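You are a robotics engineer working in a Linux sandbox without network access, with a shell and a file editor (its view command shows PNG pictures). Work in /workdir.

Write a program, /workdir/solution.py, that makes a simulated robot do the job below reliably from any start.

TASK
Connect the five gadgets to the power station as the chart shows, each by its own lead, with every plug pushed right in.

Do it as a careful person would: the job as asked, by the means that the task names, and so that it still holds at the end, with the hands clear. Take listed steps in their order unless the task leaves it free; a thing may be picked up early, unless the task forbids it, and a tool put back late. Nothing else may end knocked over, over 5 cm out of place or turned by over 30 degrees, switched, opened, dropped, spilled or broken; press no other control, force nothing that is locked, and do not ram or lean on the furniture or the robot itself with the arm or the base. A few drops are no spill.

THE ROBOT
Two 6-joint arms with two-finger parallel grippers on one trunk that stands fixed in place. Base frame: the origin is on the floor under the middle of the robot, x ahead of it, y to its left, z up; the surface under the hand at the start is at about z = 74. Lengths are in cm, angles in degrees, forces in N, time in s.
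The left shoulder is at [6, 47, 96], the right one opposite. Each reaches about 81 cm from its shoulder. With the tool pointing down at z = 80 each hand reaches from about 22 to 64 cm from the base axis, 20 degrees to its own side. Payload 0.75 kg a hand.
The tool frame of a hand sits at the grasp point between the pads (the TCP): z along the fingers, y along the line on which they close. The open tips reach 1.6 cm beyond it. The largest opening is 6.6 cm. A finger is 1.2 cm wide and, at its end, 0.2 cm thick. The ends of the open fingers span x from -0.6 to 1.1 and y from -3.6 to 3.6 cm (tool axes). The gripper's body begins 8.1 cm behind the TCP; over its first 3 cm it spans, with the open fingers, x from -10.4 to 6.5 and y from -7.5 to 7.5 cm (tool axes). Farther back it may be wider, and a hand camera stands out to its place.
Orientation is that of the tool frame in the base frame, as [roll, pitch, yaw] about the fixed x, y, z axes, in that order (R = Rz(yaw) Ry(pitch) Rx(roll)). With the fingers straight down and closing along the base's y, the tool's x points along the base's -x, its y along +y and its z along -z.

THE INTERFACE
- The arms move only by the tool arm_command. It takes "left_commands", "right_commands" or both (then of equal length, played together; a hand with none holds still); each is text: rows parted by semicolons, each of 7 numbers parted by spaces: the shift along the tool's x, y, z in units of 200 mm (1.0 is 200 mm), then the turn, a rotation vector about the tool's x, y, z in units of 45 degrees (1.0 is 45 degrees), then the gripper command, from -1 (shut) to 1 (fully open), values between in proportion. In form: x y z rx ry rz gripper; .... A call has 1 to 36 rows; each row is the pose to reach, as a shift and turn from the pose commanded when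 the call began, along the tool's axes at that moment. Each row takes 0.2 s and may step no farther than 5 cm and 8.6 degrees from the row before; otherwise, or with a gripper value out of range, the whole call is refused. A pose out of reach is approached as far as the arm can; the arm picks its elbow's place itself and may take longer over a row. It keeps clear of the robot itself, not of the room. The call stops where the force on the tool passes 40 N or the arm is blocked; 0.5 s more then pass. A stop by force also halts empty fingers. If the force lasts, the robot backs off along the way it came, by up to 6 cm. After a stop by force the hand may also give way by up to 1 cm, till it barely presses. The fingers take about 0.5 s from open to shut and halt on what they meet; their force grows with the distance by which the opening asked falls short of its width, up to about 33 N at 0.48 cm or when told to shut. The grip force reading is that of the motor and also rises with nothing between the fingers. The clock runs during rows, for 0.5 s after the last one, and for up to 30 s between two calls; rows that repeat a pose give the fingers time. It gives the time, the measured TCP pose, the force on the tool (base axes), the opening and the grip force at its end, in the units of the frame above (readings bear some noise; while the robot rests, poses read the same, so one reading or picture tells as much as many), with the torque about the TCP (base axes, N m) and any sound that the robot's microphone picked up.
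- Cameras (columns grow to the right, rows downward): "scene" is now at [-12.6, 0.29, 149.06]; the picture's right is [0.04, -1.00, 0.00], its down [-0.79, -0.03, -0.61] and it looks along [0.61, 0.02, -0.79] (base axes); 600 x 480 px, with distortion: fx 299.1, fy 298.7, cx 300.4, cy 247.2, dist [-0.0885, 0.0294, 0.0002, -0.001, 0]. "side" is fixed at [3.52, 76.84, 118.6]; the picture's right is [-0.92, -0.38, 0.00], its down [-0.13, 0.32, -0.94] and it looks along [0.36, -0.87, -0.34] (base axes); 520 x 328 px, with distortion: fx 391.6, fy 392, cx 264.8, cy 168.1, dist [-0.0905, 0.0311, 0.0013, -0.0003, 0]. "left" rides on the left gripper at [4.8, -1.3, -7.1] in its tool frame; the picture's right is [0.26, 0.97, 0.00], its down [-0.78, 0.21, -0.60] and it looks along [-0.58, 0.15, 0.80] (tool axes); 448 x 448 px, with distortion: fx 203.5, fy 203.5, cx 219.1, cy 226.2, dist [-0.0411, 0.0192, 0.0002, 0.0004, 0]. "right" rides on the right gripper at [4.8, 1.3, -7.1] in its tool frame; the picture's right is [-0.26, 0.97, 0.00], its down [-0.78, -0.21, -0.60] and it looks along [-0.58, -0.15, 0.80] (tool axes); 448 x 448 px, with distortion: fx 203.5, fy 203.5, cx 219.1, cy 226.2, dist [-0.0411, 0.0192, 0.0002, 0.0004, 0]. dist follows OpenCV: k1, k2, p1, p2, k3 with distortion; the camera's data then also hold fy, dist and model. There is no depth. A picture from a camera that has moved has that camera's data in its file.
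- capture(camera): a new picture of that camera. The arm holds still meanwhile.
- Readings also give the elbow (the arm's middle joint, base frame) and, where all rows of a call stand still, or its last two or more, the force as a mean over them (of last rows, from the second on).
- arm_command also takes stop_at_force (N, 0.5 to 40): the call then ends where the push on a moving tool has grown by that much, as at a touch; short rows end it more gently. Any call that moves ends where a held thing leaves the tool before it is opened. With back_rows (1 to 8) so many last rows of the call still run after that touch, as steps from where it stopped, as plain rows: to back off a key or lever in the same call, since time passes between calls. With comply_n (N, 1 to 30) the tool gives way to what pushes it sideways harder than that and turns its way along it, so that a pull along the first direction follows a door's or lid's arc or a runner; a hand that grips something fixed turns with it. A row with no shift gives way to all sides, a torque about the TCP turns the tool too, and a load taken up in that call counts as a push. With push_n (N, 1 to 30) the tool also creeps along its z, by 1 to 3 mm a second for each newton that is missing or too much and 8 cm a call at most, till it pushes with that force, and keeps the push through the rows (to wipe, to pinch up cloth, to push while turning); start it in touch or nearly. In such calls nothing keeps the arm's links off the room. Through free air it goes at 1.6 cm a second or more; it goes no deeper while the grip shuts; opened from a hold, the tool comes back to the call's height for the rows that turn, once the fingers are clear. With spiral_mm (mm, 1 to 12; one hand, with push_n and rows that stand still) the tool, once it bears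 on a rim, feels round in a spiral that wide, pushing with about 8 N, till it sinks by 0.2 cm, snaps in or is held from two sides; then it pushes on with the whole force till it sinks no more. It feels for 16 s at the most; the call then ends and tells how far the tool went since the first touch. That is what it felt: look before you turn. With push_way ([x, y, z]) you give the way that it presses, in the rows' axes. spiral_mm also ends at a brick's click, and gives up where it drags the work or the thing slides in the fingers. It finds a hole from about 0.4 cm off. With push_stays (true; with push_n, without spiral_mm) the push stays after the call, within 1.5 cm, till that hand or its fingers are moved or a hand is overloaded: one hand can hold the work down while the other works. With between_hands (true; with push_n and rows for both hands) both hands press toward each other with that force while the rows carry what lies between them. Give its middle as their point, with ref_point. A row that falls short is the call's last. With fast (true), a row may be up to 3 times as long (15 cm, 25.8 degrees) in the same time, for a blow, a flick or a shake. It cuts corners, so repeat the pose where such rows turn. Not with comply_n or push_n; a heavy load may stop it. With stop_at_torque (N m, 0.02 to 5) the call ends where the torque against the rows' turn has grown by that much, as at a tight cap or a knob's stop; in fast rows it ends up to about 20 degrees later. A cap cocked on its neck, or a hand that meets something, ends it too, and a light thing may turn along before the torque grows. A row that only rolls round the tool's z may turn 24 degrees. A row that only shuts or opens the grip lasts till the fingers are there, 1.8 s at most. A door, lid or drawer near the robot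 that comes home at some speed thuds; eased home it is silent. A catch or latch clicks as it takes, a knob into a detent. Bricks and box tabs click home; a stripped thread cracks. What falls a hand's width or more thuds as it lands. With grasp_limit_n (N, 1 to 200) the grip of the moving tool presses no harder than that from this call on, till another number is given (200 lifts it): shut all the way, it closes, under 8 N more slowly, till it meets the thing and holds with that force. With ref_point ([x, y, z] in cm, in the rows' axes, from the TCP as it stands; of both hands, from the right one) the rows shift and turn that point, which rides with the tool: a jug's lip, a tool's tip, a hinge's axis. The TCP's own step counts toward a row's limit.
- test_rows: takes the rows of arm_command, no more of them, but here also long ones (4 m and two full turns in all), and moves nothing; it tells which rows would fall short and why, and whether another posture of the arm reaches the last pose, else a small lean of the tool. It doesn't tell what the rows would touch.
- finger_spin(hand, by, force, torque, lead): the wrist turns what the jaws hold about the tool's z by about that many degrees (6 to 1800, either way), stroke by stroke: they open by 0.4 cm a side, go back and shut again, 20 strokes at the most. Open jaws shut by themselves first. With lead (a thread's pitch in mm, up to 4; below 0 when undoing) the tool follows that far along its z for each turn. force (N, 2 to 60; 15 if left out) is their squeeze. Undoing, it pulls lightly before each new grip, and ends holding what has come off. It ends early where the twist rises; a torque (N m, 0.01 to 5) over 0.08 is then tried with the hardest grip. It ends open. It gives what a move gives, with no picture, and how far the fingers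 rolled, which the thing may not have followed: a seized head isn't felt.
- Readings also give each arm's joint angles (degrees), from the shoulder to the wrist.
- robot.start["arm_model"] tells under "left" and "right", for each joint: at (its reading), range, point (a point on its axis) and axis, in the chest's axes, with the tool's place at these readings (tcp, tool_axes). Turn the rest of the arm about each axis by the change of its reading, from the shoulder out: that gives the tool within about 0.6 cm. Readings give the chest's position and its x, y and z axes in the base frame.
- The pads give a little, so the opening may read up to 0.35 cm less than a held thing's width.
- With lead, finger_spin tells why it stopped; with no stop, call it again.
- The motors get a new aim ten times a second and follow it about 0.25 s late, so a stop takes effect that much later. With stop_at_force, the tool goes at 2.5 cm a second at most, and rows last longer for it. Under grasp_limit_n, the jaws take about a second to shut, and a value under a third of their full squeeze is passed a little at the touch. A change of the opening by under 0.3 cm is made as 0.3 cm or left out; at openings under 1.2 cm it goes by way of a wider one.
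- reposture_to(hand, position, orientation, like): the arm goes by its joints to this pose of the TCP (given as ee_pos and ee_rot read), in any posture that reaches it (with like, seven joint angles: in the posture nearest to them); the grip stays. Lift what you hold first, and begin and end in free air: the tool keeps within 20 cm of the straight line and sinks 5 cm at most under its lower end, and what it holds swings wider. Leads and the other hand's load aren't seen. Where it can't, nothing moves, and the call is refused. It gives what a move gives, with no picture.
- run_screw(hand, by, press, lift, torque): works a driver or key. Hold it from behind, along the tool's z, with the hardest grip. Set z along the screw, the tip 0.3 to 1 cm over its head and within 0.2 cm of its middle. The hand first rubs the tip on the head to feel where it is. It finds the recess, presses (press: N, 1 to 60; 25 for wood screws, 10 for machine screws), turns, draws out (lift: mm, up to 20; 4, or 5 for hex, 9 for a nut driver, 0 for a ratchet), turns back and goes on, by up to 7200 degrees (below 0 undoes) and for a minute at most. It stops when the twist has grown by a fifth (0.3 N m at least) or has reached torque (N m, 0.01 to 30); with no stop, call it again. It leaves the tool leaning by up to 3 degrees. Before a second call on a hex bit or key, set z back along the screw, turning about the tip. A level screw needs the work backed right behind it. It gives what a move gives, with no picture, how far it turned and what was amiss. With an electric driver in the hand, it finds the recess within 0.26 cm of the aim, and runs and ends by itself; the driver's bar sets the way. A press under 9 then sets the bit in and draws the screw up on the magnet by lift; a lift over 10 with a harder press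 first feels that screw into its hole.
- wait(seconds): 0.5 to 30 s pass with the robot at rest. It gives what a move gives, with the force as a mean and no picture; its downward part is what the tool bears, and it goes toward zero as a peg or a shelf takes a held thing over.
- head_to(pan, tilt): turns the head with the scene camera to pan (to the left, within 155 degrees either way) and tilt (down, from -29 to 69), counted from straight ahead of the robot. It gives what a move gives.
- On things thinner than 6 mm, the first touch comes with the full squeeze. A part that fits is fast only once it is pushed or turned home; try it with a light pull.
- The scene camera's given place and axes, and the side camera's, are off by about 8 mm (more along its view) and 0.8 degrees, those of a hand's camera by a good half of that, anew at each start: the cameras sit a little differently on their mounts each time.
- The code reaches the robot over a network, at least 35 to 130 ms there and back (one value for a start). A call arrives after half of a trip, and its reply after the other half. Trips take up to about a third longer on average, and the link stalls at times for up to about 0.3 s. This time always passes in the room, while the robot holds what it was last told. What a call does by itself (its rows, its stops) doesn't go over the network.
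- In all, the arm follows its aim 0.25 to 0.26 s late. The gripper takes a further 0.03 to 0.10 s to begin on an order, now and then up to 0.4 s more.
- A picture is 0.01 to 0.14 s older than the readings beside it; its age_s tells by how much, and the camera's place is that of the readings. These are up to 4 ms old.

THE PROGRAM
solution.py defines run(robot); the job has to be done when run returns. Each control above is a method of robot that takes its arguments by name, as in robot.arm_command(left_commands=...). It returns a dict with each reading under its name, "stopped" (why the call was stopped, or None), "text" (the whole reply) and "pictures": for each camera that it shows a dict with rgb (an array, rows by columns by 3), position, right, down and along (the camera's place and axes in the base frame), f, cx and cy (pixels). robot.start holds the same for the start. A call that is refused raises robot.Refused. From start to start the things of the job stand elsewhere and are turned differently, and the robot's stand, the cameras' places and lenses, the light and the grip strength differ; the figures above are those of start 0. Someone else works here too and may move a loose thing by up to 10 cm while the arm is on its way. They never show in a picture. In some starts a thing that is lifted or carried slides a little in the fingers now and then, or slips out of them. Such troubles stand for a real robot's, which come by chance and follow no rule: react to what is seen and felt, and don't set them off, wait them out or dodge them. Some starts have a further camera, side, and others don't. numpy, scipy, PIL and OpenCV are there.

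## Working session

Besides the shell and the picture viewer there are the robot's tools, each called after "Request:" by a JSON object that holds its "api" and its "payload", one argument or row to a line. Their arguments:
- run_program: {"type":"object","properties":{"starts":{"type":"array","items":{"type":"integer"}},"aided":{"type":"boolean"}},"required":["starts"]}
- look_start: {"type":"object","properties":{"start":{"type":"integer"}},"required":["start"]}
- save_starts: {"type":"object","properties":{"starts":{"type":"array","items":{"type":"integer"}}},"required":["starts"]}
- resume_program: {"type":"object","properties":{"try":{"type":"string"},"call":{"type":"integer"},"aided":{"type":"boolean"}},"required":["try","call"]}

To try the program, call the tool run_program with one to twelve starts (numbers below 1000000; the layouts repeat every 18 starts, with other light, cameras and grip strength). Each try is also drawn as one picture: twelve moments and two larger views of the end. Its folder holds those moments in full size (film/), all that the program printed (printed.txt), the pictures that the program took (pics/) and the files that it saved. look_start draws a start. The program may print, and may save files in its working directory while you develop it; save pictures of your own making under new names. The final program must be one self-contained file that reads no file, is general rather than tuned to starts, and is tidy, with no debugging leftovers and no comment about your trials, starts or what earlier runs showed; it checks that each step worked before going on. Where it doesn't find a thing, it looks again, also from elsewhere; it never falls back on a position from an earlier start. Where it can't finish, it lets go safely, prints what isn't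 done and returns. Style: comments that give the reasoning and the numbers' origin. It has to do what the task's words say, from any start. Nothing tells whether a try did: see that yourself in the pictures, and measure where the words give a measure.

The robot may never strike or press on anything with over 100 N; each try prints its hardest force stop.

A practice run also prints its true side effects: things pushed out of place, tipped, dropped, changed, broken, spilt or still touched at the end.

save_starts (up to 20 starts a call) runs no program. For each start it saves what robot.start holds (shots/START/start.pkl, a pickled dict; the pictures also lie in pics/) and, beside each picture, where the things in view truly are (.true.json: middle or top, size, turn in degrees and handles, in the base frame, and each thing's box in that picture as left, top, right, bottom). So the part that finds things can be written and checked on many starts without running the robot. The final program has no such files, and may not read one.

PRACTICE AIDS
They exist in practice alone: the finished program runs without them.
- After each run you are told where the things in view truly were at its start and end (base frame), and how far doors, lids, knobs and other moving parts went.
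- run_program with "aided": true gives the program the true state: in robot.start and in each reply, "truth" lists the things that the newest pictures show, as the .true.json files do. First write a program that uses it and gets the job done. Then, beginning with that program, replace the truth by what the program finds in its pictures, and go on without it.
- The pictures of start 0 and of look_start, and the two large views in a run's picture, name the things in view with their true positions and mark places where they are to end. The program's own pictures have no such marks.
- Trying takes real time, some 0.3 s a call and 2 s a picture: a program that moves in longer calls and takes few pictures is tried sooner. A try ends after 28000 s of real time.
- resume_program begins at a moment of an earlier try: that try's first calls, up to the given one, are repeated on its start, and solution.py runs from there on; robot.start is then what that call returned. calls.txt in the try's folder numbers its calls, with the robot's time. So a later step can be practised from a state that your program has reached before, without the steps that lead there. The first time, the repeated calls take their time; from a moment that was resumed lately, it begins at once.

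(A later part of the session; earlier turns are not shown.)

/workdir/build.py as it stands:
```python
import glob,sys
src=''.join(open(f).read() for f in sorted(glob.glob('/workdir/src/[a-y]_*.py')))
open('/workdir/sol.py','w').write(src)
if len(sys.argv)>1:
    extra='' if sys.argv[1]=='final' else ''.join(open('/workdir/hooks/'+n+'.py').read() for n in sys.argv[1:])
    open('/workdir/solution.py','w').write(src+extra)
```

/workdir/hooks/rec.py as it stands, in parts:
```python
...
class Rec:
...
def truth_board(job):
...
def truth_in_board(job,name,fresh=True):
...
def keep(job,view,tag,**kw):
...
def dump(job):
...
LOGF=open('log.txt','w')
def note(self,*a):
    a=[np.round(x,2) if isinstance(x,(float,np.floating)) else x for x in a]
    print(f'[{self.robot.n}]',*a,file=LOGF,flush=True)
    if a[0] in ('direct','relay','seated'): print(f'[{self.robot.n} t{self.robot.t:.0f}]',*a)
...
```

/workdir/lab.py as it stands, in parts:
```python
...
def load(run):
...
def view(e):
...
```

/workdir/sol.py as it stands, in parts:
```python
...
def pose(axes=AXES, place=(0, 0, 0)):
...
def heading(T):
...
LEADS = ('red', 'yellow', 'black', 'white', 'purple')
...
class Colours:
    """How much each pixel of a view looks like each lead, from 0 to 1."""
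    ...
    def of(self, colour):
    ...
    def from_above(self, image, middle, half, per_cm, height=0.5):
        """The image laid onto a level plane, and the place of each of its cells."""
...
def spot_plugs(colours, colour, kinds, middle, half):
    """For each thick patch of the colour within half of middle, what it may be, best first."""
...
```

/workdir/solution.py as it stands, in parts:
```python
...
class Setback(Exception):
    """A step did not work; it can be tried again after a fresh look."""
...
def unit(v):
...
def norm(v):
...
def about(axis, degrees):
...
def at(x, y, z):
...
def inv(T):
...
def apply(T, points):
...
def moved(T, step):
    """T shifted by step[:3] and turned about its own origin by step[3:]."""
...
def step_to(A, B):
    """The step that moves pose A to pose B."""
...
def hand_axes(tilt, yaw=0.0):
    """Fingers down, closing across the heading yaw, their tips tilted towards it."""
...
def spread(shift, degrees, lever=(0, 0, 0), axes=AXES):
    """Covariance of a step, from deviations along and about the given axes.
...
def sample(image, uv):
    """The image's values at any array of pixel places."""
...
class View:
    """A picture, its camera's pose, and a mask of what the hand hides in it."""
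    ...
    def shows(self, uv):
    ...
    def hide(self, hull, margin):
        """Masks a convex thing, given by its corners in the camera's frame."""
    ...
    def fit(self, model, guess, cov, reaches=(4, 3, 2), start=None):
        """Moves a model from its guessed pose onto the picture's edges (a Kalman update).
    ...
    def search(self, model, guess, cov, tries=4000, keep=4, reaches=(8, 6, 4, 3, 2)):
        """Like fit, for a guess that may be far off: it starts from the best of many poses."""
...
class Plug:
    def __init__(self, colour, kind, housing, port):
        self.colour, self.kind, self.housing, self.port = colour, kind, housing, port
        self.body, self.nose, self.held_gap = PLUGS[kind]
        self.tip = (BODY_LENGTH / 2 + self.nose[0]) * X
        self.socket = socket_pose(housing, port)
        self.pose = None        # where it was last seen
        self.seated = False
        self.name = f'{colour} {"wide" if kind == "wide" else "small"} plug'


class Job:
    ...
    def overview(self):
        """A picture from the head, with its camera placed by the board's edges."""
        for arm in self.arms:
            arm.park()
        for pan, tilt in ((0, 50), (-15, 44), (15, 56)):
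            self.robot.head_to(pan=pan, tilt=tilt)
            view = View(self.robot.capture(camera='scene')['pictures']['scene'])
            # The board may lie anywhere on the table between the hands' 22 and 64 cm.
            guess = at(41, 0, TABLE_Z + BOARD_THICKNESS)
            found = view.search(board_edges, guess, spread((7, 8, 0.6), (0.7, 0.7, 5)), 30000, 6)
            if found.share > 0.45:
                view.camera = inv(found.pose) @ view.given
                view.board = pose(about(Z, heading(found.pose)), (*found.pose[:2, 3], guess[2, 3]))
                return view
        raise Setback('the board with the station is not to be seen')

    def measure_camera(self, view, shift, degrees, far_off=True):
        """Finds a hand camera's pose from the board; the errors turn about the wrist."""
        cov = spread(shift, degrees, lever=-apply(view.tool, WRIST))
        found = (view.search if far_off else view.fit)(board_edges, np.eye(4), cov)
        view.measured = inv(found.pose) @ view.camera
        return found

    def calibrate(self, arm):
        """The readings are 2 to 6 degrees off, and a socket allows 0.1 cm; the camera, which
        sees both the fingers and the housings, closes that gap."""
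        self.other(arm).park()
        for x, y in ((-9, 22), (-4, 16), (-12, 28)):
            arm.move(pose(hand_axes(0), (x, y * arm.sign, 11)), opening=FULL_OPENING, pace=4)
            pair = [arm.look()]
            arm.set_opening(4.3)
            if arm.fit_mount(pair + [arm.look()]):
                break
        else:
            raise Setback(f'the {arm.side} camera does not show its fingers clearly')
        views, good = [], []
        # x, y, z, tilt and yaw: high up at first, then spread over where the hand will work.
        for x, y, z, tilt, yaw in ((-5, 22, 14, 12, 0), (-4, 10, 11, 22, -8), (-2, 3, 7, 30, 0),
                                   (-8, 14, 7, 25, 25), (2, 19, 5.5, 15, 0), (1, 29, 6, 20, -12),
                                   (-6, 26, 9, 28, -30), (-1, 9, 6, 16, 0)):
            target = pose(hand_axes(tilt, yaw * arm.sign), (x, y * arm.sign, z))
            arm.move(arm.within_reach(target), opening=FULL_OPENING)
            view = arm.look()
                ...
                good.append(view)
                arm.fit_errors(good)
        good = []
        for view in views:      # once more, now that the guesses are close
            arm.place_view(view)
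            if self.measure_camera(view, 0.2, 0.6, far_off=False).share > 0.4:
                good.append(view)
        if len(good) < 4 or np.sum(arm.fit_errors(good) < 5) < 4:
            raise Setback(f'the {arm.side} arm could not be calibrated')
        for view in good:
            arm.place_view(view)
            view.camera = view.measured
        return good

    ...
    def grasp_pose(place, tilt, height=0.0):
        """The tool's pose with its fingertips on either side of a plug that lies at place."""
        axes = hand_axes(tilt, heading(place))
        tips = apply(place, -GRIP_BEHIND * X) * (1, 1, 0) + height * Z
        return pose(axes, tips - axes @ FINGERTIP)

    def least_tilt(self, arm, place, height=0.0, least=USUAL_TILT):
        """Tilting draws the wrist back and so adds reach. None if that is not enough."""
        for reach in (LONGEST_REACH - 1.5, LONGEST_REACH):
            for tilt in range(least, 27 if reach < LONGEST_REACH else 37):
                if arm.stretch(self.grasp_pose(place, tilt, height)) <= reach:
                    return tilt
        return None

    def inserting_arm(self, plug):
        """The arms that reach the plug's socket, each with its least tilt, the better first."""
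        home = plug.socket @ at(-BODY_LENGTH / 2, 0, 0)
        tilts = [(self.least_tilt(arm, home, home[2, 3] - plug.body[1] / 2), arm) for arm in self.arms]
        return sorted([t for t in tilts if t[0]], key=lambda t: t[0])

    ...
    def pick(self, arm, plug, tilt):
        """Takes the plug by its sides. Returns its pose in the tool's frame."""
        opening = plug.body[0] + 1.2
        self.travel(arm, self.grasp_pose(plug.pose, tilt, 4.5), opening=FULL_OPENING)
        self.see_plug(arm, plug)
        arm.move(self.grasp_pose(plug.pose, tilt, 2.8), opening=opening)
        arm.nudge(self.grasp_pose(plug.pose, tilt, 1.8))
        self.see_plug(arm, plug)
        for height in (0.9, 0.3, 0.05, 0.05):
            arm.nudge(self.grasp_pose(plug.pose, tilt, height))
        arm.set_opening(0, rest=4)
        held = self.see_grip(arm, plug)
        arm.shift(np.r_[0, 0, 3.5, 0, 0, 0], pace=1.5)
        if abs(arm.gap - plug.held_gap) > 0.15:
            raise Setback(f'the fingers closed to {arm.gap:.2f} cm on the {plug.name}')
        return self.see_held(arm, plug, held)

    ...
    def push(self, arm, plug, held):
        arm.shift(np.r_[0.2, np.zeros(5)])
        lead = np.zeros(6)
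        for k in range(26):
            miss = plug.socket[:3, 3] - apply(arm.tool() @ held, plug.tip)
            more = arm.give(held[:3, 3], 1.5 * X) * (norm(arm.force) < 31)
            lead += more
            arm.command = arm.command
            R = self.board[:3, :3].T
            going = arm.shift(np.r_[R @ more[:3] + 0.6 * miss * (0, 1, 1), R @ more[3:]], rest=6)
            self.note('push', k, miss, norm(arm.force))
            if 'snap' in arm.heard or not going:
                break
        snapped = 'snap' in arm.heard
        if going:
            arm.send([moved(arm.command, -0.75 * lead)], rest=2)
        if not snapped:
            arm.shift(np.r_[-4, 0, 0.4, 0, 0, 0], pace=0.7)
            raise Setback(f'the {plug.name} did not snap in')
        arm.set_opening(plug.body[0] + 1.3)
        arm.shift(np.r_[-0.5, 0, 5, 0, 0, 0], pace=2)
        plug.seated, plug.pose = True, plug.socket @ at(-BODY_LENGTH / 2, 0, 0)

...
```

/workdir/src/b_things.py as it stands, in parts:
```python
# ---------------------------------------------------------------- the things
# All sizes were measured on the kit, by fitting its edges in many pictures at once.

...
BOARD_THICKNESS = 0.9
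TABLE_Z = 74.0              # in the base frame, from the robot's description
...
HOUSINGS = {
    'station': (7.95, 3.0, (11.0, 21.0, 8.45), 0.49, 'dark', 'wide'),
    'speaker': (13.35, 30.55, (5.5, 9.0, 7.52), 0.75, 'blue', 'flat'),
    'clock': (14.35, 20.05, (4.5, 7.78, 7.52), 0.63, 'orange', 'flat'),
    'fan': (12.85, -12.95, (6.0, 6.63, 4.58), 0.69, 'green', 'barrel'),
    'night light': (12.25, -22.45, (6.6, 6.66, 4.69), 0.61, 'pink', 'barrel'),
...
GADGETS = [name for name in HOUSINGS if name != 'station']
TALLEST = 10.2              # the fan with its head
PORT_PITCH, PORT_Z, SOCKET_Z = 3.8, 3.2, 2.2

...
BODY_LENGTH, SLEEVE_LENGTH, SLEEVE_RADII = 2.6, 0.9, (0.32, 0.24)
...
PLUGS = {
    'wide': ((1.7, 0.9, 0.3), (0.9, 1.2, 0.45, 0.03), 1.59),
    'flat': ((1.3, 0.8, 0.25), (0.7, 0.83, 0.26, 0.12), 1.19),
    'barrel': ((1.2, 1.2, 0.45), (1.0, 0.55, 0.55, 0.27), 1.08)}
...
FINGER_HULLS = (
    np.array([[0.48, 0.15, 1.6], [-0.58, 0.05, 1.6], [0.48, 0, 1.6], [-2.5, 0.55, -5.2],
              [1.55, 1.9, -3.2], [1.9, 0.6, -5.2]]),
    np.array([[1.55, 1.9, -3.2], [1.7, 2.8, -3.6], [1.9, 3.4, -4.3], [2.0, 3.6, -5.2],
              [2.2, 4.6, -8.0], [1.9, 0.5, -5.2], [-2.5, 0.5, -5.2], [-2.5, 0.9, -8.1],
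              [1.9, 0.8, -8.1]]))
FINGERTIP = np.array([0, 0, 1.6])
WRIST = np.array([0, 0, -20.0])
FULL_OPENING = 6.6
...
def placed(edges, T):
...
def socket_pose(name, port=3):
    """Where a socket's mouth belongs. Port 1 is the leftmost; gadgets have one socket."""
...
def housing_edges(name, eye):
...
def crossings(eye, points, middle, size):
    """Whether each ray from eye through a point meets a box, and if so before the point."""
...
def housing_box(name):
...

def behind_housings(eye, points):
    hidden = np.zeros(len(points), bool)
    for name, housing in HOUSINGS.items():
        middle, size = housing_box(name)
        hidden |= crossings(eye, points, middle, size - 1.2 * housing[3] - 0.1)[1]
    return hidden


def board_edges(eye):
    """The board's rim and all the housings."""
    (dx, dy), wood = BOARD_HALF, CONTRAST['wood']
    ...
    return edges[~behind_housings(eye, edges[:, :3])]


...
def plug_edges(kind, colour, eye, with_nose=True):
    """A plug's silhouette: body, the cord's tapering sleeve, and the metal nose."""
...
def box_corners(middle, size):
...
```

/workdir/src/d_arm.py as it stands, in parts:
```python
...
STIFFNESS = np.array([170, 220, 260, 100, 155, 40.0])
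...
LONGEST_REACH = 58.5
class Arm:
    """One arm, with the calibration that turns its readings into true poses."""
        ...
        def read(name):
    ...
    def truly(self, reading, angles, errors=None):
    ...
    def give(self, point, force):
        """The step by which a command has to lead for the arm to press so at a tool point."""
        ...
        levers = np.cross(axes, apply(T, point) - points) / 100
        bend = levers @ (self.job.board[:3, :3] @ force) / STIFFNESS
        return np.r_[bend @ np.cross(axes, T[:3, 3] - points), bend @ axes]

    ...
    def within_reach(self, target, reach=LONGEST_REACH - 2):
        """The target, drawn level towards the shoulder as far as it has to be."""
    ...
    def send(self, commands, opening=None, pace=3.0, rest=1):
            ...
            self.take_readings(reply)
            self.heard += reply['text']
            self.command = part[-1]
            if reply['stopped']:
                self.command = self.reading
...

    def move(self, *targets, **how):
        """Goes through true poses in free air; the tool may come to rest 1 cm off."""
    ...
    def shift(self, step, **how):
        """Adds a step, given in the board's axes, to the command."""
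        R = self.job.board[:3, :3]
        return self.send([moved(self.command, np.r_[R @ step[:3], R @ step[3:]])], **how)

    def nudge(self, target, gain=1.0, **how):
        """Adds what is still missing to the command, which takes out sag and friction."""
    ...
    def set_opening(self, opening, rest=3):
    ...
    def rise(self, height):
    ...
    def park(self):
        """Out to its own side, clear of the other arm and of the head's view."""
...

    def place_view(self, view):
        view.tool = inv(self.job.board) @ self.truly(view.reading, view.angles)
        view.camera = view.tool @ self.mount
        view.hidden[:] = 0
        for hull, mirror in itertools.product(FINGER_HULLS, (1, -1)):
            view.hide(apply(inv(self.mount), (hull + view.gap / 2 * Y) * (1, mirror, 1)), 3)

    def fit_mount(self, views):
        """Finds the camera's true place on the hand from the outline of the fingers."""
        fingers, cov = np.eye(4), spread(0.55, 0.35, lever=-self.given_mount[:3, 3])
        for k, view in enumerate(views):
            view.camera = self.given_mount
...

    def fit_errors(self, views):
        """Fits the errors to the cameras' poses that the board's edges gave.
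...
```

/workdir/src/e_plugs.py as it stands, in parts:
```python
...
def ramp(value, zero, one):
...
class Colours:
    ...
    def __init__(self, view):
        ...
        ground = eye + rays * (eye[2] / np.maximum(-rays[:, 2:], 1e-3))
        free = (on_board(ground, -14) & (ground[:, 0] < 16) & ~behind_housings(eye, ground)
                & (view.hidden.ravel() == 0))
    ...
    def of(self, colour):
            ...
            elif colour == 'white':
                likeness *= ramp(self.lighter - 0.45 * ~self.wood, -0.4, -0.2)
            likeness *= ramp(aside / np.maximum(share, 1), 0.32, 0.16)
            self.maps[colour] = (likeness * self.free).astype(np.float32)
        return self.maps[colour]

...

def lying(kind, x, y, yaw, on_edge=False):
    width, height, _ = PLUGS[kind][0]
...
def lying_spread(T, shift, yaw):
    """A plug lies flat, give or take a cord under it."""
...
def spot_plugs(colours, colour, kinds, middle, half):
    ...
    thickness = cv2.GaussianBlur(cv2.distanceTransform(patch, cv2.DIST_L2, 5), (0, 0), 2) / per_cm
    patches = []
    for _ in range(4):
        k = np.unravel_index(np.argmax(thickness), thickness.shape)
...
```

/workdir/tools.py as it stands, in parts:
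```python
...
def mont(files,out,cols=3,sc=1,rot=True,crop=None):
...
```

```bash
cd /workdir && cat > tmp/d3.py <<'EOF'
from lab import *
SM=dict(red='barrel',black='barrel',yellow='flat',white='flat',purple='flat')
ims=[]
for run,i in (('o00',0),('o02',0),('o03',0),('o13',0),('015',0),('015',-1)):
    e=[e for e in load(run) if e['tag']=='scene'][i]; v=view(e); C=Colours(v); t=time.time(); print(run)
    for c in LEADS:
        ps=spot_plugs(C,c,('wide',SM[c]),(-5,0),45)
        print('  ',c,[(p[0].kind[0]+'E'*p[0].on_edge,*np.round(p[0].pose[:2,3],1).tolist(),round(heading(p[0].pose)),round(float(p[0].score),2)) for p in ps])
    im=np.dstack([C.from_above(v.rgb[...,2-k].astype(np.float32),(0,0),42,8)[0] for k in range(3)])[::-1,::-1][180:520].astype(np.uint8); ims.append(im)
    m=np.dstack([C.from_above(C.of(k),(0,0),42,8)[0] for k in LEADS])[::-1,::-1][180:520]; ims.append((m@np.array([[0,0,255],[0,255,255],[0,160,0],[255,255,255],[255,0,128]])).clip(0,255).astype(np.uint8))
print(time.time()-t)
mont(ims[:2]+ims[-4:],'tmp/b.png',2,1,rot=False)
EOF
./py tmp/d3.py
```

```text
o00
   red [('b', 1.1, -10.6, 3, 0.78), ('b', 1.0, -16.4, -1, 0.75)]
   yellow [('f', 1.1, 24.0, 4, 0.65), ('w', 0.5, 29.8, 176, 0.64)]
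   black [('b', 0.7, 16.4, -179, 0.77), ('b', 0.8, 10.6, 2, 0.68)]
   white [('f', -19.0, 2.3, -75, 0.4), ('f', -19.2, -2.4, -75, 0.4), ('f', -19.1, 11.8, 75, 0.39), ('w', -19.0, -4.1, 75, 0.39)]
   purple [('f', 0.9, -2.9, -1, 0.81), ('w', 1.0, 3.0, 1, 0.81)]
o02
   red [('b', 1.0, -10.6, 2, 0.75), ('b', 0.9, -16.4, -1, 0.63)]
   yellow [('w', 0.7, 29.9, 179, 0.62), ('f', 0.9, 24.2, 3, 0.57)]
   black [('b', 7.0, -44.5, 139, 0.78), ('b', 10.7, -44.9, -20, 0.72), ('b', 0.6, 16.4, -180, 0.71)]
   white [('w', -18.9, -24.2, 75, 0.41), ('w', -19.1, -30.7, 75, 0.41), ('f', -19.0, 1.8, -75, 0.4), ('f', -19.0, -3.7, -75, 0.4)]
   purple [('f', 1.1, 2.9, 2, 0.77), ('f', 1.0, -2.9, -2, 0.71)]
o03
   red [('b', 1.0, -16.4, -2, 0.73), ('w', 1.0, -10.6, -2, 0.71)]
   yellow [('f', 0.6, 24.1, 178, 0.65), ('w', 0.8, 29.9, 177, 0.63)]
   black [('b', 14.2, 34.0, 73, 0.74), ('w', 14.4, 27.6, -94, 0.68), ('b', 14.1, 28.9, -100, 0.64), ('b', 14.1, 32.2, -100, 0.62)]
   white [('f', 1.1, -29.9, -1, 0.89), ('w', 1.2, -24.1, 0, 0.87)]
   purple [('f', 1.1, -2.9, 1, 0.79), ('w', 1.2, 2.9, 2, 0.79)]
o13
   red [('b', 1.1, -10.6, 4, 0.71), ('b', 1.0, -16.4, 0, 0.67)]
   yellow [('w', 0.8, 29.9, -179, 0.65), ('w', 0.7, 24.2, 180, 0.59)]
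   black [('w', 14.5, 27.6, -81, 0.73), ('b', 14.2, 30.0, 85, 0.65)]
   white [('f', 1.1, -29.9, -2, 0.89), ('w', 1.0, -24.1, -1, 0.85)]
   purple [('f', 1.1, -2.9, 0, 0.76), ('w', 1.1, 2.9, 0, 0.76)]
015
   red [('b', 1.1, -10.6, 2, 0.76), ('b', 0.9, -16.4, -3, 0.68)]
   yellow [('w', 0.8, 29.9, 177, 0.64), ('f', 0.8, 24.2, 177, 0.62)]
   black [('b', 14.3, 34.0, 72, 0.71), ('w', 14.5, 27.6, -97, 0.71), ('w', 14.3, 29.3, 77, 0.62)]
   white [('w', 1.1, -24.2, -1, 0.88), ('f', 1.0, -30.0, -1, 0.86), ('f', -20.4, 38.4, -90, 0.48), ('f', -20.3, 41.4, 82, 0.4)]
   purple [('w', 1.1, 2.9, 1, 0.8), ('f', 1.0, -2.9, -2, 0.79)]
015
   red [('b', -1.2, -12.0, -10, 0.76), ('b', -2.1, -17.4, -5, 0.7)]
   yellow [('w', -0.5, 9.3, -70, 0.56), ('w', 12.9, 31.1, 11, 0.46)]
   black [('w', 14.5, 33.6, -103, 0.71), ('w', 14.4, 27.6, -99, 0.7), ('w', 10.0, -33.8, -81, 0.57)]
   white [('f', -0.9, -28.1, -59, 0.83), ('w', 1.0, 5.1, 49, 0.79), ('f', -23.1, -38.1, 84, 0.61)]
   purple [('f', -2.7, -32.8, 29, 0.72)]
2.194413661956787
```

View /workdir/tmp/b.png

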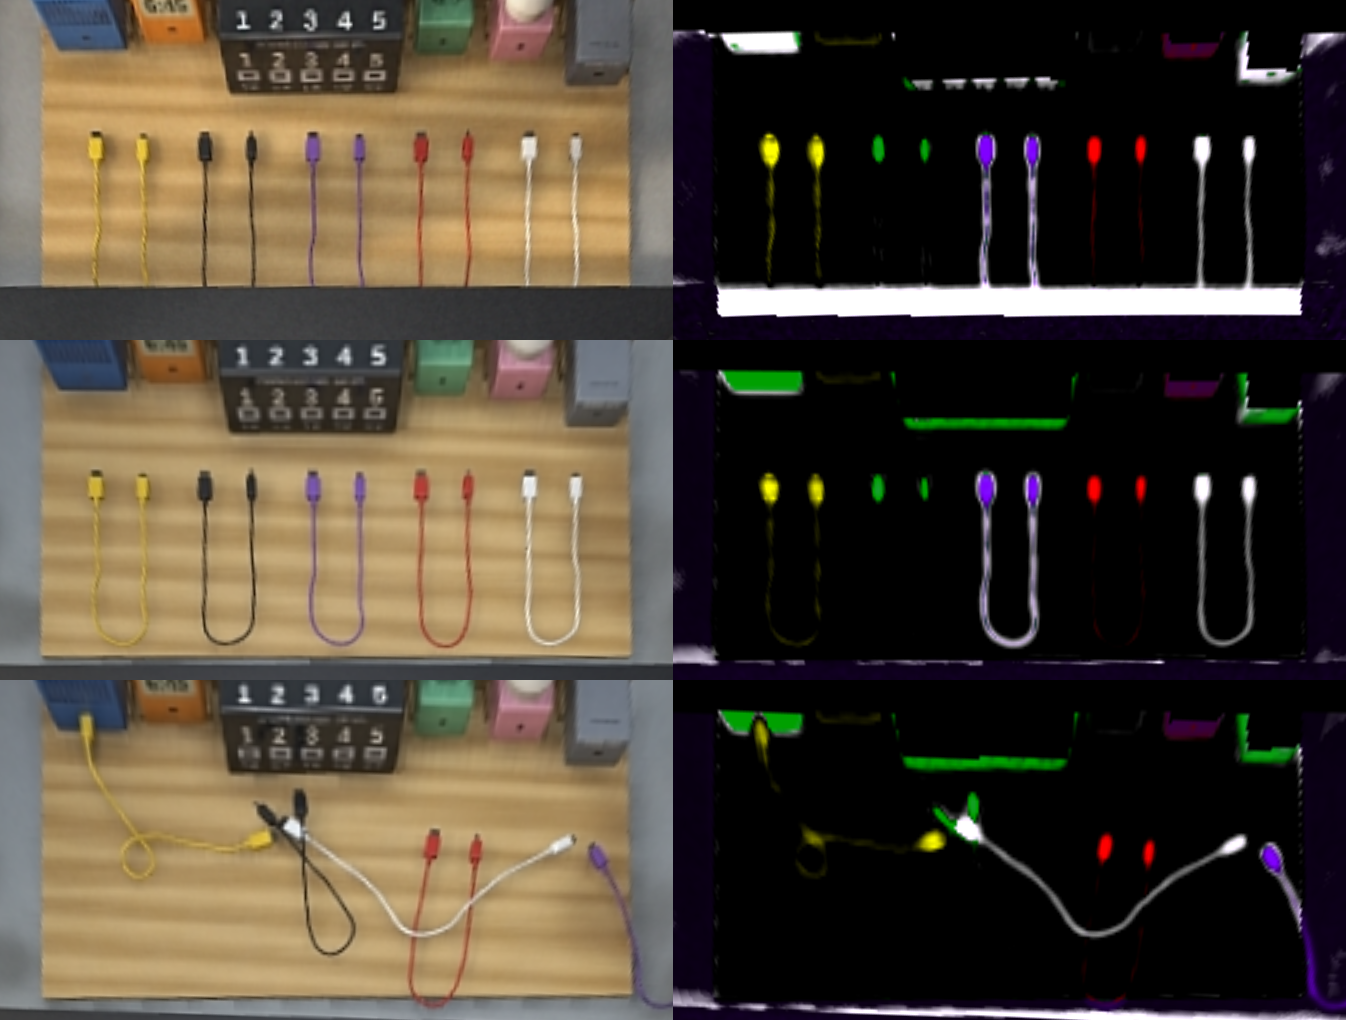

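```bash
cd /workdir && python3 - <<'EOF'
s=open('src/b_things.py').read()
old=s[s.index('def behind_housings'):s.index('def board_edges')]
s=s.replace(old,'''def behind_housings(eye, points, margin=-0.45):
    hidden = np.zeros(len(points), bool)
    for name in HOUSINGS:
        middle, size = housing_box(name)
        hidden |= crossings(eye, points, middle, size + 2 * margin)[1 if margin < 0 else 0]
    return hidden


''')
s=s.replace("TALLEST = 10.2              # the fan with its head\n","TOPS = {'fan': 10.2, 'night light': 9.2}    # with the head and the dome on them\n")
s=s.replace("FINGERTIP = np","""# The face of the gripper's body that is nearest the fingers, from the robot's description.
PALM = np.array(list(itertools.product(np.linspace(-10.4, 6.5, 7), np.linspace(-7.5, 7.5, 7), [-8.1])))
FINGERTIP = np""")
open('src/b_things.py','w').write(s)

s=open('src/e_plugs.py').read()
s=s.replace("~behind_housings(eye, ground)","~behind_housings(eye, ground, 0.4)").replace("ground[:, 0] < 16","ground[:, 0] < 13")
s=s.replace("""                likeness *= ramp(self.lighter - 0.45 * ~self.wood, -0.4, -0.2)
""","""                likeness *= ramp(self.lighter - 0.45 * ~self.wood, -0.4, -0.2)
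                # Where purple blurs into wood, the mixture is grey too.
                likeness *= ramp(cv2.dilate(self.hue[..., 1], np.ones((5, 5))), 0.7, 0.55)
""")
s=s.replace("""    patches = []
    for _ in range(4):""","""    # What is much thicker than a plug is the table, the floor or the robot's trunk.
    thickness *= cv2.distanceTransform((thickness < 1.3).astype(np.uint8), cv2.DIST_L2, 5) > 3 * per_cm
    patches = []
    for _ in range(4):""")
s=s.replace('''def lying(kind''','''    def clutter(self):
        return np.max([self.of(colour) for colour in LEADS], 0)


def lying(kind''').replace("cells\n\n\n    def clutter","cells\n\n    def clutter")
open('src/e_plugs.py','w').write(s)

s=open('src/d_arm.py').read()
old=s[s.index('    def place_view'):s.index('    def fit_mount')]
s=s.replace(old,'''    def place_view(self, view):
        view.tool = inv(self.job.board) @ self.truly(view.reading, view.angles)
        view.camera = view.tool @ self.mount
        self.hide_fingers(view, (1, -1))

    def hide_fingers(self, view, sides):
        view.hidden[:] = 0
        for hull, side in itertools.product(FINGER_HULLS, sides):
            view.hide(apply(inv(self.mount), (hull + view.gap / 2 * Y) * (1, side, 1)), 2)

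''')
s=s.replace("""        bend = levers @ (self.job.board[:3, :3] @ force) / STIFFNESS
        return np.r_[bend @ np.cross(axes, T[:3, 3] - points), bend @ axes]""","""        R = self.job.board[:3, :3]
        bend = levers @ (R @ force) / STIFFNESS
        return np.r_[bend @ np.cross(axes, T[:3, 3] - points) @ R, bend @ axes @ R]""")
s=s.replace("""            self.heard += reply['text']
""","""            self.heard += reply['text']
            self.job.listen(reply['text'])
""")
open('src/d_arm.py','w').write(s)
EOF
cat > src/g_job.py <<'EOF'
# ------------------------------------------------------------------- the job

CARRY_HEIGHT = 7.5          # of the TCP: the fingertips then pass over plugs that are in
GRIP_BEHIND = 0.25          # fingertips behind the body's middle leave its front in view
USUAL_TILT = 15


class Plug:
    def __init__(self, colour, kind, housing, port):
        self.colour, self.kind, self.housing, self.port = colour, kind, housing, port
        self.name = f'{colour} {"wide" if kind == "wide" else "small"} plug'
        (self.width, self.height, _), self.nose, self.held_gap = PLUGS[kind]
        self.tip = (BODY_LENGTH / 2 + self.nose[0]) * X
        self.socket = socket_pose(housing, port)
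        self.home = self.socket @ at(-BODY_LENGTH / 2, 0, 0)
        self.pose = None        # where it was last seen
        self.on_edge = self.seated = False
        self.mate = None        # the lead's other end

    def edges(self, with_nose=True):
        return lambda eye: plug_edges(self.kind, self.colour, eye, with_nose)

    def hide_in(self, view, place, margin=2):
        """Masks the plug at that place, with the first of its cord."""
        relative = inv(view.camera) @ place
        for middle, size in ((0 * X, (BODY_LENGTH, self.width, self.height)),
                             (self.tip - self.nose[0] / 2 * X, self.nose[:3]),
                             (-2 * X, (1.6, 0.6, 0.6))):
            corners = apply(relative, box_corners(middle, size))
            if corners[:, 2].min() > 1:
                view.hide(corners, margin)


def grasp_pose(place, tilt, height=0.0, along=-GRIP_BEHIND, aside=0.0):
    """The tool's pose with its fingertips on either side of a plug that lies at place."""
    level = pose(about(Z, heading(place)), (*place[:2, 3], height))
    axes = hand_axes(tilt, heading(place))
    return pose(axes, apply(level, (along, aside, 0)) - axes @ FINGERTIP)


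def hand_clear(tool, opening):
    """Whether the hand keeps 0.4 cm off every housing."""
    fingers = np.vstack(FINGER_HULLS) + opening / 2 * Y
    points = apply(tool, np.vstack([PALM, fingers, fingers * (1, -1, 1)]))
    for name in HOUSINGS:
        middle, size = housing_box(name)
        over = np.all(np.abs(points[:, :2] - middle[:2]) < size[:2] / 2 + 0.4, 1)
        if np.any(points[over, 2] < TOPS.get(name, size[2]) + 0.4):
            return False
    return True


class Job:
    def __init__(self, robot):
        self.robot = robot
        self.board = None       # the board's pose in the base frame
        self.drift = spread(0, 0)       # how far it may have slid since it was last seen
        self.head_error = None
        self.arms = [Arm(self, 'left'), Arm(self, 'right')]
        self.plugs = []

    def other(self, arm):
        return self.arms[arm is self.arms[0]]

    def listen(self, text):
        pass

    def note(self, *a, **k):
        pass

    # -- finding the board and calibrating the arms on it

    def overview(self):
        """A picture from the head, with its camera placed by the board's edges."""
        for arm in self.arms:
            arm.park()
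        level = TABLE_Z + BOARD_THICKNESS
        for pan, tilt in ((0, 50), (-15, 44), (15, 56)):
            self.robot.head_to(pan=pan, tilt=tilt)
            view = View(self.robot.capture(camera='scene')['pictures']['scene'])
            found = None
            if self.board is not None:
                found = view.search(board_edges, self.head_error @ self.board,
                                    spread(0.5, 0.4), 500, 1, (4, 3, 2))
            if found is None or found.share < 0.55:
                # The board may lie anywhere between the hands' reaches of 22 and 64 cm.
                found = view.search(board_edges, at(41, 0, level),
                                    spread((7, 8, 0.6), (0.7, 0.7, 6)), 40000, 6)
            if found.share > 0.45:
                break
        else:
            raise Setback('the board with the station is not to be seen')
        view.camera = inv(found.pose) @ view.given
        seen = found.pose if self.board is None else inv(self.head_error) @ found.pose
        seen = pose(about(Z, heading(seen)), (*seen[:2, 3], level))
        if self.board is None:
            self.board, self.head_error = seen, found.pose @ inv(seen)
        elif norm(step_to(self.board, seen) * (1, 1, 0, 0, 0, 30)) > 0.7:
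            self.note('board moved', step_to(self.board, seen))
            self.board, self.drift = seen, spread((0.3, 0.3, 0), (0, 0, 0.5))
        return view

    def measure_camera(self, view, shift, degrees, far_off=True):
        """Finds a hand camera's pose from the board; the errors turn about the wrist."""
        cov = spread(shift, degrees, lever=-apply(view.tool, WRIST))
        found = (view.search if far_off else view.fit)(board_edges, np.eye(4), cov)
        view.measured = inv(found.pose) @ view.camera
        return found

    def calibrate(self, arm):
        """The readings are 2 to 6 degrees off, and a socket allows 0.1 cm; the camera, which
        sees both the fingers and the housings, closes that gap."""
        self.other(arm).park()
        for x, y in ((-9, 22), (-4, 16), (-12, 28)):
            arm.move(pose(hand_axes(0), (x, y * arm.sign, 11)), opening=FULL_OPENING, pace=4)
            pair = [arm.look()]
            arm.set_opening(4.3)
            if arm.fit_mount(pair + [arm.look()]):
                break
        else:
            raise Setback(f'the {arm.side} camera does not show its fingers clearly')
        views, good = [], []
        # x, y, z, tilt and yaw: high up at first, then spread over where the hand will work.
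        for x, y, z, tilt, yaw in ((-5, 22, 14, 12, 0), (-4, 10, 11, 22, -8), (-2, 3, 7, 30, 0),
                                   (-8, 14, 7, 25, 25), (2, 19, 5.5, 15, 0), (1, 29, 6, 20, -12),
                                   (-6, 26, 9, 28, -30), (-1, 9, 6, 16, 0)):
            target = pose(hand_axes(tilt, yaw * arm.sign), (x, y * arm.sign, z))
            arm.move(arm.within_reach(target), opening=FULL_OPENING)
            view = arm.look()
            views.append(view)
            found = self.measure_camera(view, *((0.4, 1.2) if len(good) > 1 else (0.8, 3.0)))
            if found.share > 0.4 and found.agreeing > 50:
                good.append(view)
                arm.fit_errors(good)
        good = []
        for view in views:      # once more, now that the guesses are close
            arm.place_view(view)
            if self.measure_camera(view, 0.2, 0.6, far_off=False).share > 0.4:
                good.append(view)
        if len(good) < 4 or np.sum(arm.fit_errors(good) < 5) < 4:
            raise Setback(f'the {arm.side} arm could not be calibrated')
        for view in good:
            arm.place_view(view)
            view.camera = view.measured
        return good

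    def look(self, arm):
        """A hand picture, used first to follow the board, which creeps under hard pushes."""
        view = arm.look()
        self.hide_seated(view)
        self.drift = self.drift + spread((0.02, 0.02, 0), (0, 0, 0.02))
        cov = self.drift + spread(0.06, 0.25, lever=-view.camera[:3, 3])
        if self.drift[0, 0] > 0.15 ** 2:
            found = view.search(board_edges, np.eye(4), cov, 1000, 2, (5, 3, 2))
        else:
            found = view.fit(board_edges, np.eye(4), cov)
        self.note('board', found.agreeing, found.visible, step_to(np.eye(4), found.pose) * (1, 1, 1, 57, 57, 57))
        if found.agreeing > 40 and found.share > 0.35:
            gain = self.drift @ np.linalg.inv(cov)
            step = gain @ step_to(np.eye(4), found.pose)
            self.board = self.board @ moved(np.eye(4), step * (1, 1, 0, 0, 0, 1))
            self.drift = self.drift - gain @ (cov - found.cov) @ gain.T
            arm.place_view(view)
            self.hide_seated(view)
        elif found.visible > 100 and found.share < 0.2:
            raise Setback('the board is not where it was')
        return view

    def hide_seated(self, view):
        for plug in self.plugs:
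            if plug.seated:
                plug.hide_in(view, plug.home, 3)

    # -- finding plugs

    def survey(self):
        """Rough places of all loose plugs from the head. Returns the spare patches too."""
        view = self.overview()
        self.hide_seated(view)
        colours, places = Colours(view), {}
        for colour in LEADS:
            loose = [p for p in self.plugs if p.colour == colour and not p.seated]
            if not loose:
                continue
            patches = spot_plugs(colours, colour, [p.kind for p in loose], (-5, 0), 45)
            patches = [p for p in patches if p[0].score > 0.45]
            places[colour] = [p[0].pose for p in patches]
            # From so far a plug's kind is unsure, so being near its last place counts too.
            best = [[next(s for s in patch if s.kind == plug.kind) for patch in patches]
                    for plug in loose]
            cost = [[-s.score + (0.01 * min(norm((s.pose - plug.pose)[:2, 3]), 15)
                                 if plug.pose is not None else 0) for s in row]
                    for plug, row in zip(loose, best)]
            for i, k in zip(*linear_sum_assignment(np.reshape(cost, (len(loose), -1)))):
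                loose[i].pose = best[i][k].pose
        self.note('survey', view=view)
        return places

    def look_at(self, place, height=7.0):
        """Holds the fingertips of the arm that reaches best over a place, and looks."""
        targets = [(arm, grasp_pose(at(min(place[0], 2), place[1], 0), tilt, height, 0))
                   for tilt in (15, 25) for arm in self.arms]
        arm, target = min(targets, key=lambda t: max(t[0].stretch(t[1]), LONGEST_REACH - 3)
                          - 0.5 * (not t[0].parked))
        self.travel(arm, arm.within_reach(target), opening=FULL_OPENING)
        return self.look(arm)

    def spot(self, view, plug, middle, half):
        """Looks for the plug around middle, noting its mate too if that shows."""
        colours = Colours(view)
        ends = {p.kind: p for p in (plug, plug.mate) if not p.seated}
        found = {}
        for patch in spot_plugs(colours, plug.colour, list(ends), middle, half):
            self.note('patch', [(s.kind, s.on_edge, round(float(s.score), 2)) for s in patch], patch[0].pose[:3, 3], heading(patch[0].pose))
            if patch[0].score > 0.55:
                found.setdefault(patch[0].kind, patch[0])
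        for kind, sighting in found.items():
            ends[kind].pose, ends[kind].on_edge = sighting.pose, sighting.on_edge
        self.note('spot', view=view, plug=plug)
        return colours if plug.kind in found else None

    def find(self, plug):
        places = self.survey().get(plug.colour, [])
        places = [T[:2, 3] for T in ([plug.pose] if plug.pose is not None else []) + places]
        places += list(itertools.product((0, -11), (30, 15, 0, -15, -30)))
        looked = []
        for place in places:
            if all(norm(np.subtract(place, p)) > 3 for p in looked):
                looked.append(place)
                if self.spot(self.look_at(place), plug, place, 10):
                    return
        raise Setback(f'the {plug.name} is not to be seen')

    # -- taking and leaving a plug

    def least_tilt(self, arm, place, height=0.0, least=USUAL_TILT):
        """Tilting draws the wrist back and so adds reach. None if that is not enough."""
        for reach, most in ((LONGEST_REACH - 1.5, 26), (LONGEST_REACH, 37)):
            for tilt in [*range(least, most + 1), *range(least - 1, 4, -1)]:
                tool = grasp_pose(place, tilt, height)
                if arm.stretch(tool) <= reach and (height or hand_clear(tool, 3)):
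                    return tilt
        return None

    def inserting_arms(self, plug):
        """The arms that reach the plug's socket, each with its least tilt, the better first."""
        height = plug.home[2, 3] - plug.height / 2
        tilts = [(self.least_tilt(arm, plug.home, height), arm) for arm in self.arms]
        return sorted([t for t in tilts if t[0]], key=lambda t: t[0])

    def travel(self, arm, target, **how):
        """Up, across and down, keeping short of the housings."""
        self.other(arm).park()
        way = []
        for T in [target] if arm.parked else [arm.tool(), target]:
            way.append(at(0, 0, max(CARRY_HEIGHT - T[2, 3], 0)) @ T)
        if len(way) == 2 and abs(way[0][1, 3] - way[1][1, 3]) > 4:
            way[1:1] = [at(min(2 - T[0, 3], 0), 0, 0) @ T for T in way]
        arm.move(*way, target, **how)

    def pick(self, arm, plug, tilt):
        """Takes the plug by its sides. Returns its pose in the tool's frame."""
        opening = plug.width + 1.2
        self.travel(arm, grasp_pose(plug.pose, tilt, 4.5), opening=FULL_OPENING)
        if not self.spot(self.look(arm), plug, plug.pose[:2, 3], 3):
            raise Setback(f'the {plug.name} is no longer there')
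        arm.move(grasp_pose(plug.pose, tilt, 3), opening=opening)
        arm.nudge(grasp_pose(plug.pose, tilt, 2))
        view = arm.look()
        found = view.fit(plug.edges(), plug.pose, lying_spread(plug.pose, 0.15, 3))
        self.note('low', found.agreeing, found.visible, step_to(plug.pose, found.pose) * (1, 1, 1, 57, 57, 57), view=view, plug=plug)
        if found.share < 0.35:
            raise Setback(f'the {plug.name} is no longer there')
        plug.pose = found.pose
        for height in (0.9, 0.3, 0.05, 0.05):
            arm.nudge(grasp_pose(plug.pose, tilt, height))
        arm.set_opening(0, rest=4)
        held = self.see_grip(arm, plug)
        if abs(arm.gap - plug.held_gap) > 0.15:
            raise Setback(f'the fingers closed to {arm.gap:.2f} cm on the {plug.name}')
        arm.shift(np.r_[0, 0, 3.5, 0, 0, 0], pace=1.5)
        return self.see_held(arm, plug, held, arm.look(), 0.03, 1.5)

    def see_grip(self, arm, plug):
        """The plug's pose in the hand while it is still on the board, which fixes its depth."""
        view = arm.look()
        arm.hide_fingers(view, [-arm.sign])     # the other finger is behind the plug
        middle = apply(view.tool, apply(inv(view.tool), plug.pose[:3, 3]) * (1, 0, 1))
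        across = view.tool[:3, 1]
        ahead = unit(np.cross(across, Z))
        guess = pose(np.c_[ahead, across, np.cross(ahead, across)], (*middle[:2], plug.height / 2))
        found = view.fit(plug.edges(), guess, spread((0.15, 0.04, 0.03), (1, 0.7, 1), axes=guess[:3, :3]))
        held = inv(view.tool) @ found.pose
        self.note('grip', found.agreeing, found.visible, step_to(guess, found.pose) * (1, 1, 1, 57, 57, 57), apply(view.tool, FINGERTIP)[2], arm.gap, view=view, plug=plug, held=held)
        return held

    def see_held(self, arm, plug, held, view, slide, pitch, with_nose=True):
        arm.hide_fingers(view, [-arm.sign])
        guess = view.tool @ held
        pads = apply(view.tool, 0.7 * FINGERTIP)
        cov = spread((slide, 0.02, slide), (0.3, pitch, 0.6), guess[:3, 3] - pads, guess[:3, :3])
        found = view.fit(plug.edges(with_nose), guess, cov)
        now = inv(view.tool) @ found.pose
        self.note('held', found.agreeing, found.visible, step_to(guess, found.pose) * (1, 1, 1, 57, 57, 57), view=view, plug=plug, held=now)
        if abs(arm.gap - plug.held_gap) > 0.15:
            raise Setback(f'the {plug.name} slipped out of the fingers')
        return now

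    def put_down(self, arm, plug, held, place):
        def tool_for(height):
            return at(0, 0, height + plug.height / 2) @ place @ inv(held)

        self.travel(arm, tool_for(2.5), pace=2)
        for height in (1.2, 0.4, 0.1):
            arm.nudge(tool_for(height))
        plug.pose = arm.tool() @ held
        arm.set_opening(plug.width + 1.2)
        arm.shift(np.r_[0, 0, 6, 0, 0, 0])

    # -- plugging in

    def see_socket(self, arm, plug, held, socket, cov, first=False):
        view = arm.look()
        self.hide_seated(view)
        plug.hide_in(view, view.tool @ held)
        model = lambda eye: placed(housing_edges(plug.housing, apply(plug.socket, eye)), inv(plug.socket))
        cov = cov + spread(0.025, 0.15, lever=socket[:3, 3] - view.camera[:3, 3])
        found = (view.search if first else view.fit)(model, socket, cov)
        self.note('socket', found.agreeing, found.visible, step_to(plug.socket, found.pose) * (1, 1, 1, 57, 57, 57), np.sqrt(np.diag(found.cov)[:3]), view=view, plug=plug, socket=found.pose)
        return view, found

    def insert(self, arm, plug, held):
        socket = plug.socket

        def tool_for(short, up=0.0):
            level = pose(about(Z, heading(socket)), socket[:3, 3])
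            return level @ at(-short, 0, up) @ at(*-plug.tip) @ inv(held)

        self.travel(arm, tool_for(6.5, 3), pace=2)
        cov = self.drift + spread((0.2, 0.2, 0.08), (0.3, 0.3, 1.0))
        view, found = self.see_socket(arm, plug, held, socket, cov, True)
        socket, held = found.pose, self.see_held(arm, plug, held, view, 0.03, 1.5)
        arm.move(tool_for(5.5, 1.2))
        for short in (4.5, 3.5, 2.7, 2, 1.6, 1.3, 1, 0.8, 0.6, 0.45, 0.3, 0.15):
            arm.nudge(tool_for(short), np.array([1, .5, .5, .5, .5, .5]) if short < 3 else 1)
            if short in (4.5, 2.7, 1.6, 1):
                view, found = self.see_socket(arm, plug, held, socket, found.cov)
                socket = found.pose
                held = self.see_held(arm, plug, held, view, 0.01, 0.4, short > 3)
        self.push(arm, plug, held, socket)

    def push(self, arm, plug, held, socket):
        arm.shift(np.r_[0.2, np.zeros(5)])
        lead = np.zeros(6)
        for k in range(24):
            miss = socket[:3, 3] - apply(arm.tool() @ held, plug.tip)
            self.note('push', k, miss, norm(arm.force))
            if k == 5:
                view, found = self.see_socket(arm, plug, held, socket, spread((0.15, 0.05, 0.03), 0.2))
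                self.see_held(arm, plug, held, view, 0.02, 2, False)
            if -miss[0] > plug.nose[0] + 0.5 or abs(miss[2]) > 0.3 or (k > 9 and -miss[0] < 0.15):
                break
            more = arm.give(held[:3, 3], 1.5 * X) * (norm(arm.force) < 31)
            lead += more
            going = arm.shift(more + np.r_[0.6 * miss * (0, 1, 1), 0, 0, 0], rest=4)
            if 'snap' in arm.heard or not going:
                break
        snapped = 'snap' in arm.heard
        self.note('result', plug.name, snapped, k, socket[:3, 3] - apply(arm.tool() @ held, plug.tip))
        self.drift = self.drift + spread((0.25, 0.1, 0), (0, 0, 0.3))
        if going:
            arm.shift(-0.75 * lead, rest=2)
        if not snapped:
            arm.shift(np.r_[-4, 0, 0.4, 0, 0, 0], pace=0.7)
            raise Setback(f'the {plug.name} did not snap in')
        arm.set_opening(plug.width + 1.3)
        arm.shift(np.r_[-0.5, 0, 5, 0, 0, 0], pace=2)
        plug.seated, plug.pose = True, plug.home

    # -- the whole

    def relay_place(self, plug, giver, taker, tilt):
        colours = Colours(self.look_at(apply(inv(self.board), (0, 0, 0))[:2] * (0, 1) + (-3, 0), 13))
        per_cm = 5
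        busy, cells = colours.from_above(colours.clutter(), (-3, 0), 20, per_cm, 0.2)
        seen, _ = colours.from_above(colours.free.astype(np.float32), (-3, 0), 20, per_cm, 0.2)
        room = cv2.distanceTransform(((busy < 0.35) & (seen > 0.5)).astype(np.uint8), cv2.DIST_L2, 5) / per_cm
        best = (np.inf, None, None)
        for x, y, yaw in itertools.product(np.arange(-13, 3.1, 1), np.arange(-16, 16.1, .5), (-45, -30, -15, 0, 15, 30, 45)):
            place = pose(about(Z, yaw), (x, y, 0))
            stretch = max(giver.stretch(grasp_pose(place, 25)), taker.stretch(grasp_pose(place, max(tilt, 22))))
            if stretch > 57.8:
                continue
            spine = apply(place, np.outer([-1.2, 0, 1.2, 2], X))
            clear = sample(room, ((spine[:, :2] - cells[0, 0, :2]) * per_cm)[:, ::-1]).min()
            cost = abs(yaw) * 0.02 + 2 * max(3 - clear, 0) ** 2 + 0.1 * abs(x + 2) + 0.05 * abs(y - plug.socket[1, 3]) + 0.3 * max(stretch - 56, 0)
            if cost < best[0]:
                best = cost, place, clear
        self.note('room', best[0], best[2], view=colours.view)
        return best[1]

    def connect(self, plug):
        failures = 0
        for _ in range(5):
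            arm = None
            try:
                self.find(plug)
                options = self.inserting_arms(plug)
                direct = [(self.least_tilt(arm, plug.pose, least=tilt), tilt, arm) for tilt, arm in options]
                direct = sorted([d for d in direct if d[0] and d[0] <= options[0][0] + 10 and (d[0] >= d[1] or d[1] == USUAL_TILT)], key=lambda d: d[0])
                if direct:
                    tilt, _, arm = direct[0]
                    self.note('direct', plug.name, arm.side, tilt)
                    self.insert(arm, plug, self.pick(arm, plug, tilt))
                    return
                tilt, taker = options[0]
                arm = self.other(taker)
                if not self.least_tilt(arm, plug.pose):
                    arm = taker
                place = self.relay_place(plug, arm, taker, tilt)
                tilt = max(self.least_tilt(arm, place), self.least_tilt(arm, plug.pose))
                self.note('relay', plug.name, arm.side, tilt, place[:3, 3], heading(place))
                self.put_down(arm, plug, self.pick(arm, plug, tilt), place)
            except Setback as why:
                print(why)
                for arm in self.arms:
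                    self.let_go(arm, plug)
                failures += 1
                if failures == 2:
                    return

    def let_go(self, arm, plug):
        if arm.parked:
            return
        tool = arm.tool()
        if arm.opening == 0:
            if tool[2, 3] > 2.2:
                arm.move(at(min(-1 - tool[0, 3], 0), 0, 0) @ tool)
                arm.move(at(min(-1 - tool[0, 3], 0), 0, 2.2 - tool[2, 3]) @ tool)
            arm.set_opening(3)
        arm.rise(CARRY_HEIGHT)


EOF
python3 - <<'EOF'
s=open('/workdir/hooks/rec.py').read()
s=s[:s.index('def note(')]+'''def note(self,*a,view=None,plug=None,**kw):
    a=[np.round(x,2) if isinstance(x,(float,np.floating)) else x for x in a]
    if view is not None:
        arm=[x for x in self.arms if not x.parked]
        keep(self,view,a[0],plug=plug and plug.name,kind=plug and plug.kind,mount=arm[0].mount if arm else None,side=arm[0].side if arm else None,board=self.board,ppose=plug and plug.pose,seated=[(p.colour,p.kind,p.housing,p.port) for p in self.plugs if p.seated],**kw)
        r=plug and self.robot.truth and truth_in_board(self,plug.name)
        if r and a[0] in('spot','low') and plug.pose is not None: a+=['err',(plug.pose-r[0])[:3,3],round((heading(plug.pose)-heading(r[0])+90)%180-90),r[1]['tilt'],r[1]['foot_top_z']]
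        if r and 'held' in kw: T=view.tool@kw['held']; a+=['err',(T-r[0])[:3,3],round(np.degrees(np.arccos(T[2,0]))-r[1]['tilt'],1)]
        if a[0]=='survey':
            a+=[' | '.join(f"{p.name[:2]}{p.kind[0]} {p.pose[0,3]:.0f},{p.pose[1,3]:.0f} {heading(p.pose):.0f}" for p in self.plugs if not p.seated and p.pose is not None)]
            if self.robot.truth: a+=['B',truth_board(self)[:2,3],round(heading(truth_board(self)))]
    print(f'[{self.robot.n}]',*a,file=LOGF,flush=True)
    if a[0] in ('direct','relay','result','board moved','aside'): print(f'[{self.robot.n} t{self.robot.t:.0f}]',*a)
Job.note=note
'''
open('/workdir/hooks/rec.py','w').write(s)
EOF
cat > hooks/plan.py <<'EOF'
CHART=[('red','fan'),('yellow','speaker'),('black','night light'),('white','clock'),('purple','battery')]
def aside(job,plug,x,y,yaw):
    job.find(plug); place=pose(about(Z,yaw),(x,y,0)); arm=job.arms[y<0]; job.note('aside',plug.name)
    tilt=max(job.least_tilt(arm,place),job.least_tilt(arm,plug.pose))
    job.put_down(arm,plug,job.pick(arm,plug,tilt),place)
def run(robot):
    job=Job(Rec(robot)); t0=time.time()
    try:
        v=job.overview(); keep(job,v,'scene')
        for arm in job.arms:
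            vs=job.calibrate(arm)
            for v in vs: keep(job,v,'calib',mount=arm.mount,side=arm.side)
            job.note(arm.side,len(vs),arm.errors,arm.fit_errors(vs))
        P={}
        for k,(c,g) in enumerate(CHART):
            a=P[c[0]+'w']=Plug(c,'wide','station',k+1); b=P[c[0]+'s']=Plug(c,HOUSINGS[g][5],g,3); a.mate,b.mate=b,a
        job.plugs=list(P.values())
        y=job.board[1,3]
        for n in ORDERS[0 if y<-4.5 else 1 if y<1 else 2].split():
            if ':' in n:
                n,a=n.split(':')
                try: aside(job,P[n],*eval(a))
                except Setback as e:
                    print(e)
                    for arm in job.arms: job.let_go(arm,P[n])
            else: job.connect(P[n])
        job.survey()
    finally:
        dump(job); print('real',time.time()-t0,'sim',job.robot.t,'calls',job.robot.n)
ORDERS=['ws:4,-27.8,0 ps pw bs:4,13.3,0 rw rs bs bw ww ws ys yw','ws:4,-27.8,0 ps pw rs:5,-16.5,0 bs bw rw rs ww ws ys yw','ps:4,-7.5,0 bs:4,13.3,0 bw:0,19.5,0 ww ws ps pw rw rs bs bw ys yw']
ORDERS[2]='ws:4,-27.8,0 ps pw bw bs rw rs ww ws ys yw'
EOF
python3 build.py rec plan; python3 -c "import ast;ast.parse(open('solution.py').read())"; ./py tmp/d3.py | head -36 | grep -E 'black|white'
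```

```text
   black [('b', 0.7, 16.4, -179, 0.77), ('b', 0.8, 10.6, 2, 0.69)]
   white [('w', 1.0, -24.1, 1, 0.88), ('f', 1.0, -30.0, -2, 0.88), ('f', 12.0, -39.1, 90, 0.46)]
   black [('b', 7.0, -44.5, 139, 0.78), ('b', 0.6, 16.4, -180, 0.71), ('b', 10.7, -44.9, -20, 0.64)]
   white [('f', 1.1, -30.0, -2, 0.84), ('w', 1.1, -24.2, 1, 0.79), ('w', 11.8, -43.3, -104, 0.63), ('f', 12.2, -39.3, 105, 0.54)]
   black [('b', 1.1, 16.4, 2, 0.77), ('b', 1.0, 10.6, -174, 0.63)]
   white [('f', 1.1, -29.9, -1, 0.9), ('w', 1.1, -24.1, 0, 0.87)]
   black [('b', 0.9, 16.4, 180, 0.75), ('b', 1.0, 10.7, -176, 0.55), ('b', -33.0, 44.3, 177, 0.53)]
   white [('f', 1.1, -29.9, -2, 0.89), ('w', 1.1, -24.1, -1, 0.84)]
   black [('b', 1.2, 16.4, 2, 0.78), ('b', 1.0, 10.6, -176, 0.67)]
   white [('w', 1.1, -24.2, -1, 0.88), ('f', 1.1, -30.0, -1, 0.85), ('f', -20.4, 38.4, -90, 0.48), ('f', -20.3, 41.4, 82, 0.4)]
   black [('b', 3.9, 4.5, 3, 0.84), ('b', 1.5, 7.7, -135, 0.69)]
   white [('f', -1.0, -28.1, -59, 0.83), ('w', 1.0, 5.1, 49, 0.79), ('f', -23.1, -38.1, 84, 0.61)]
```

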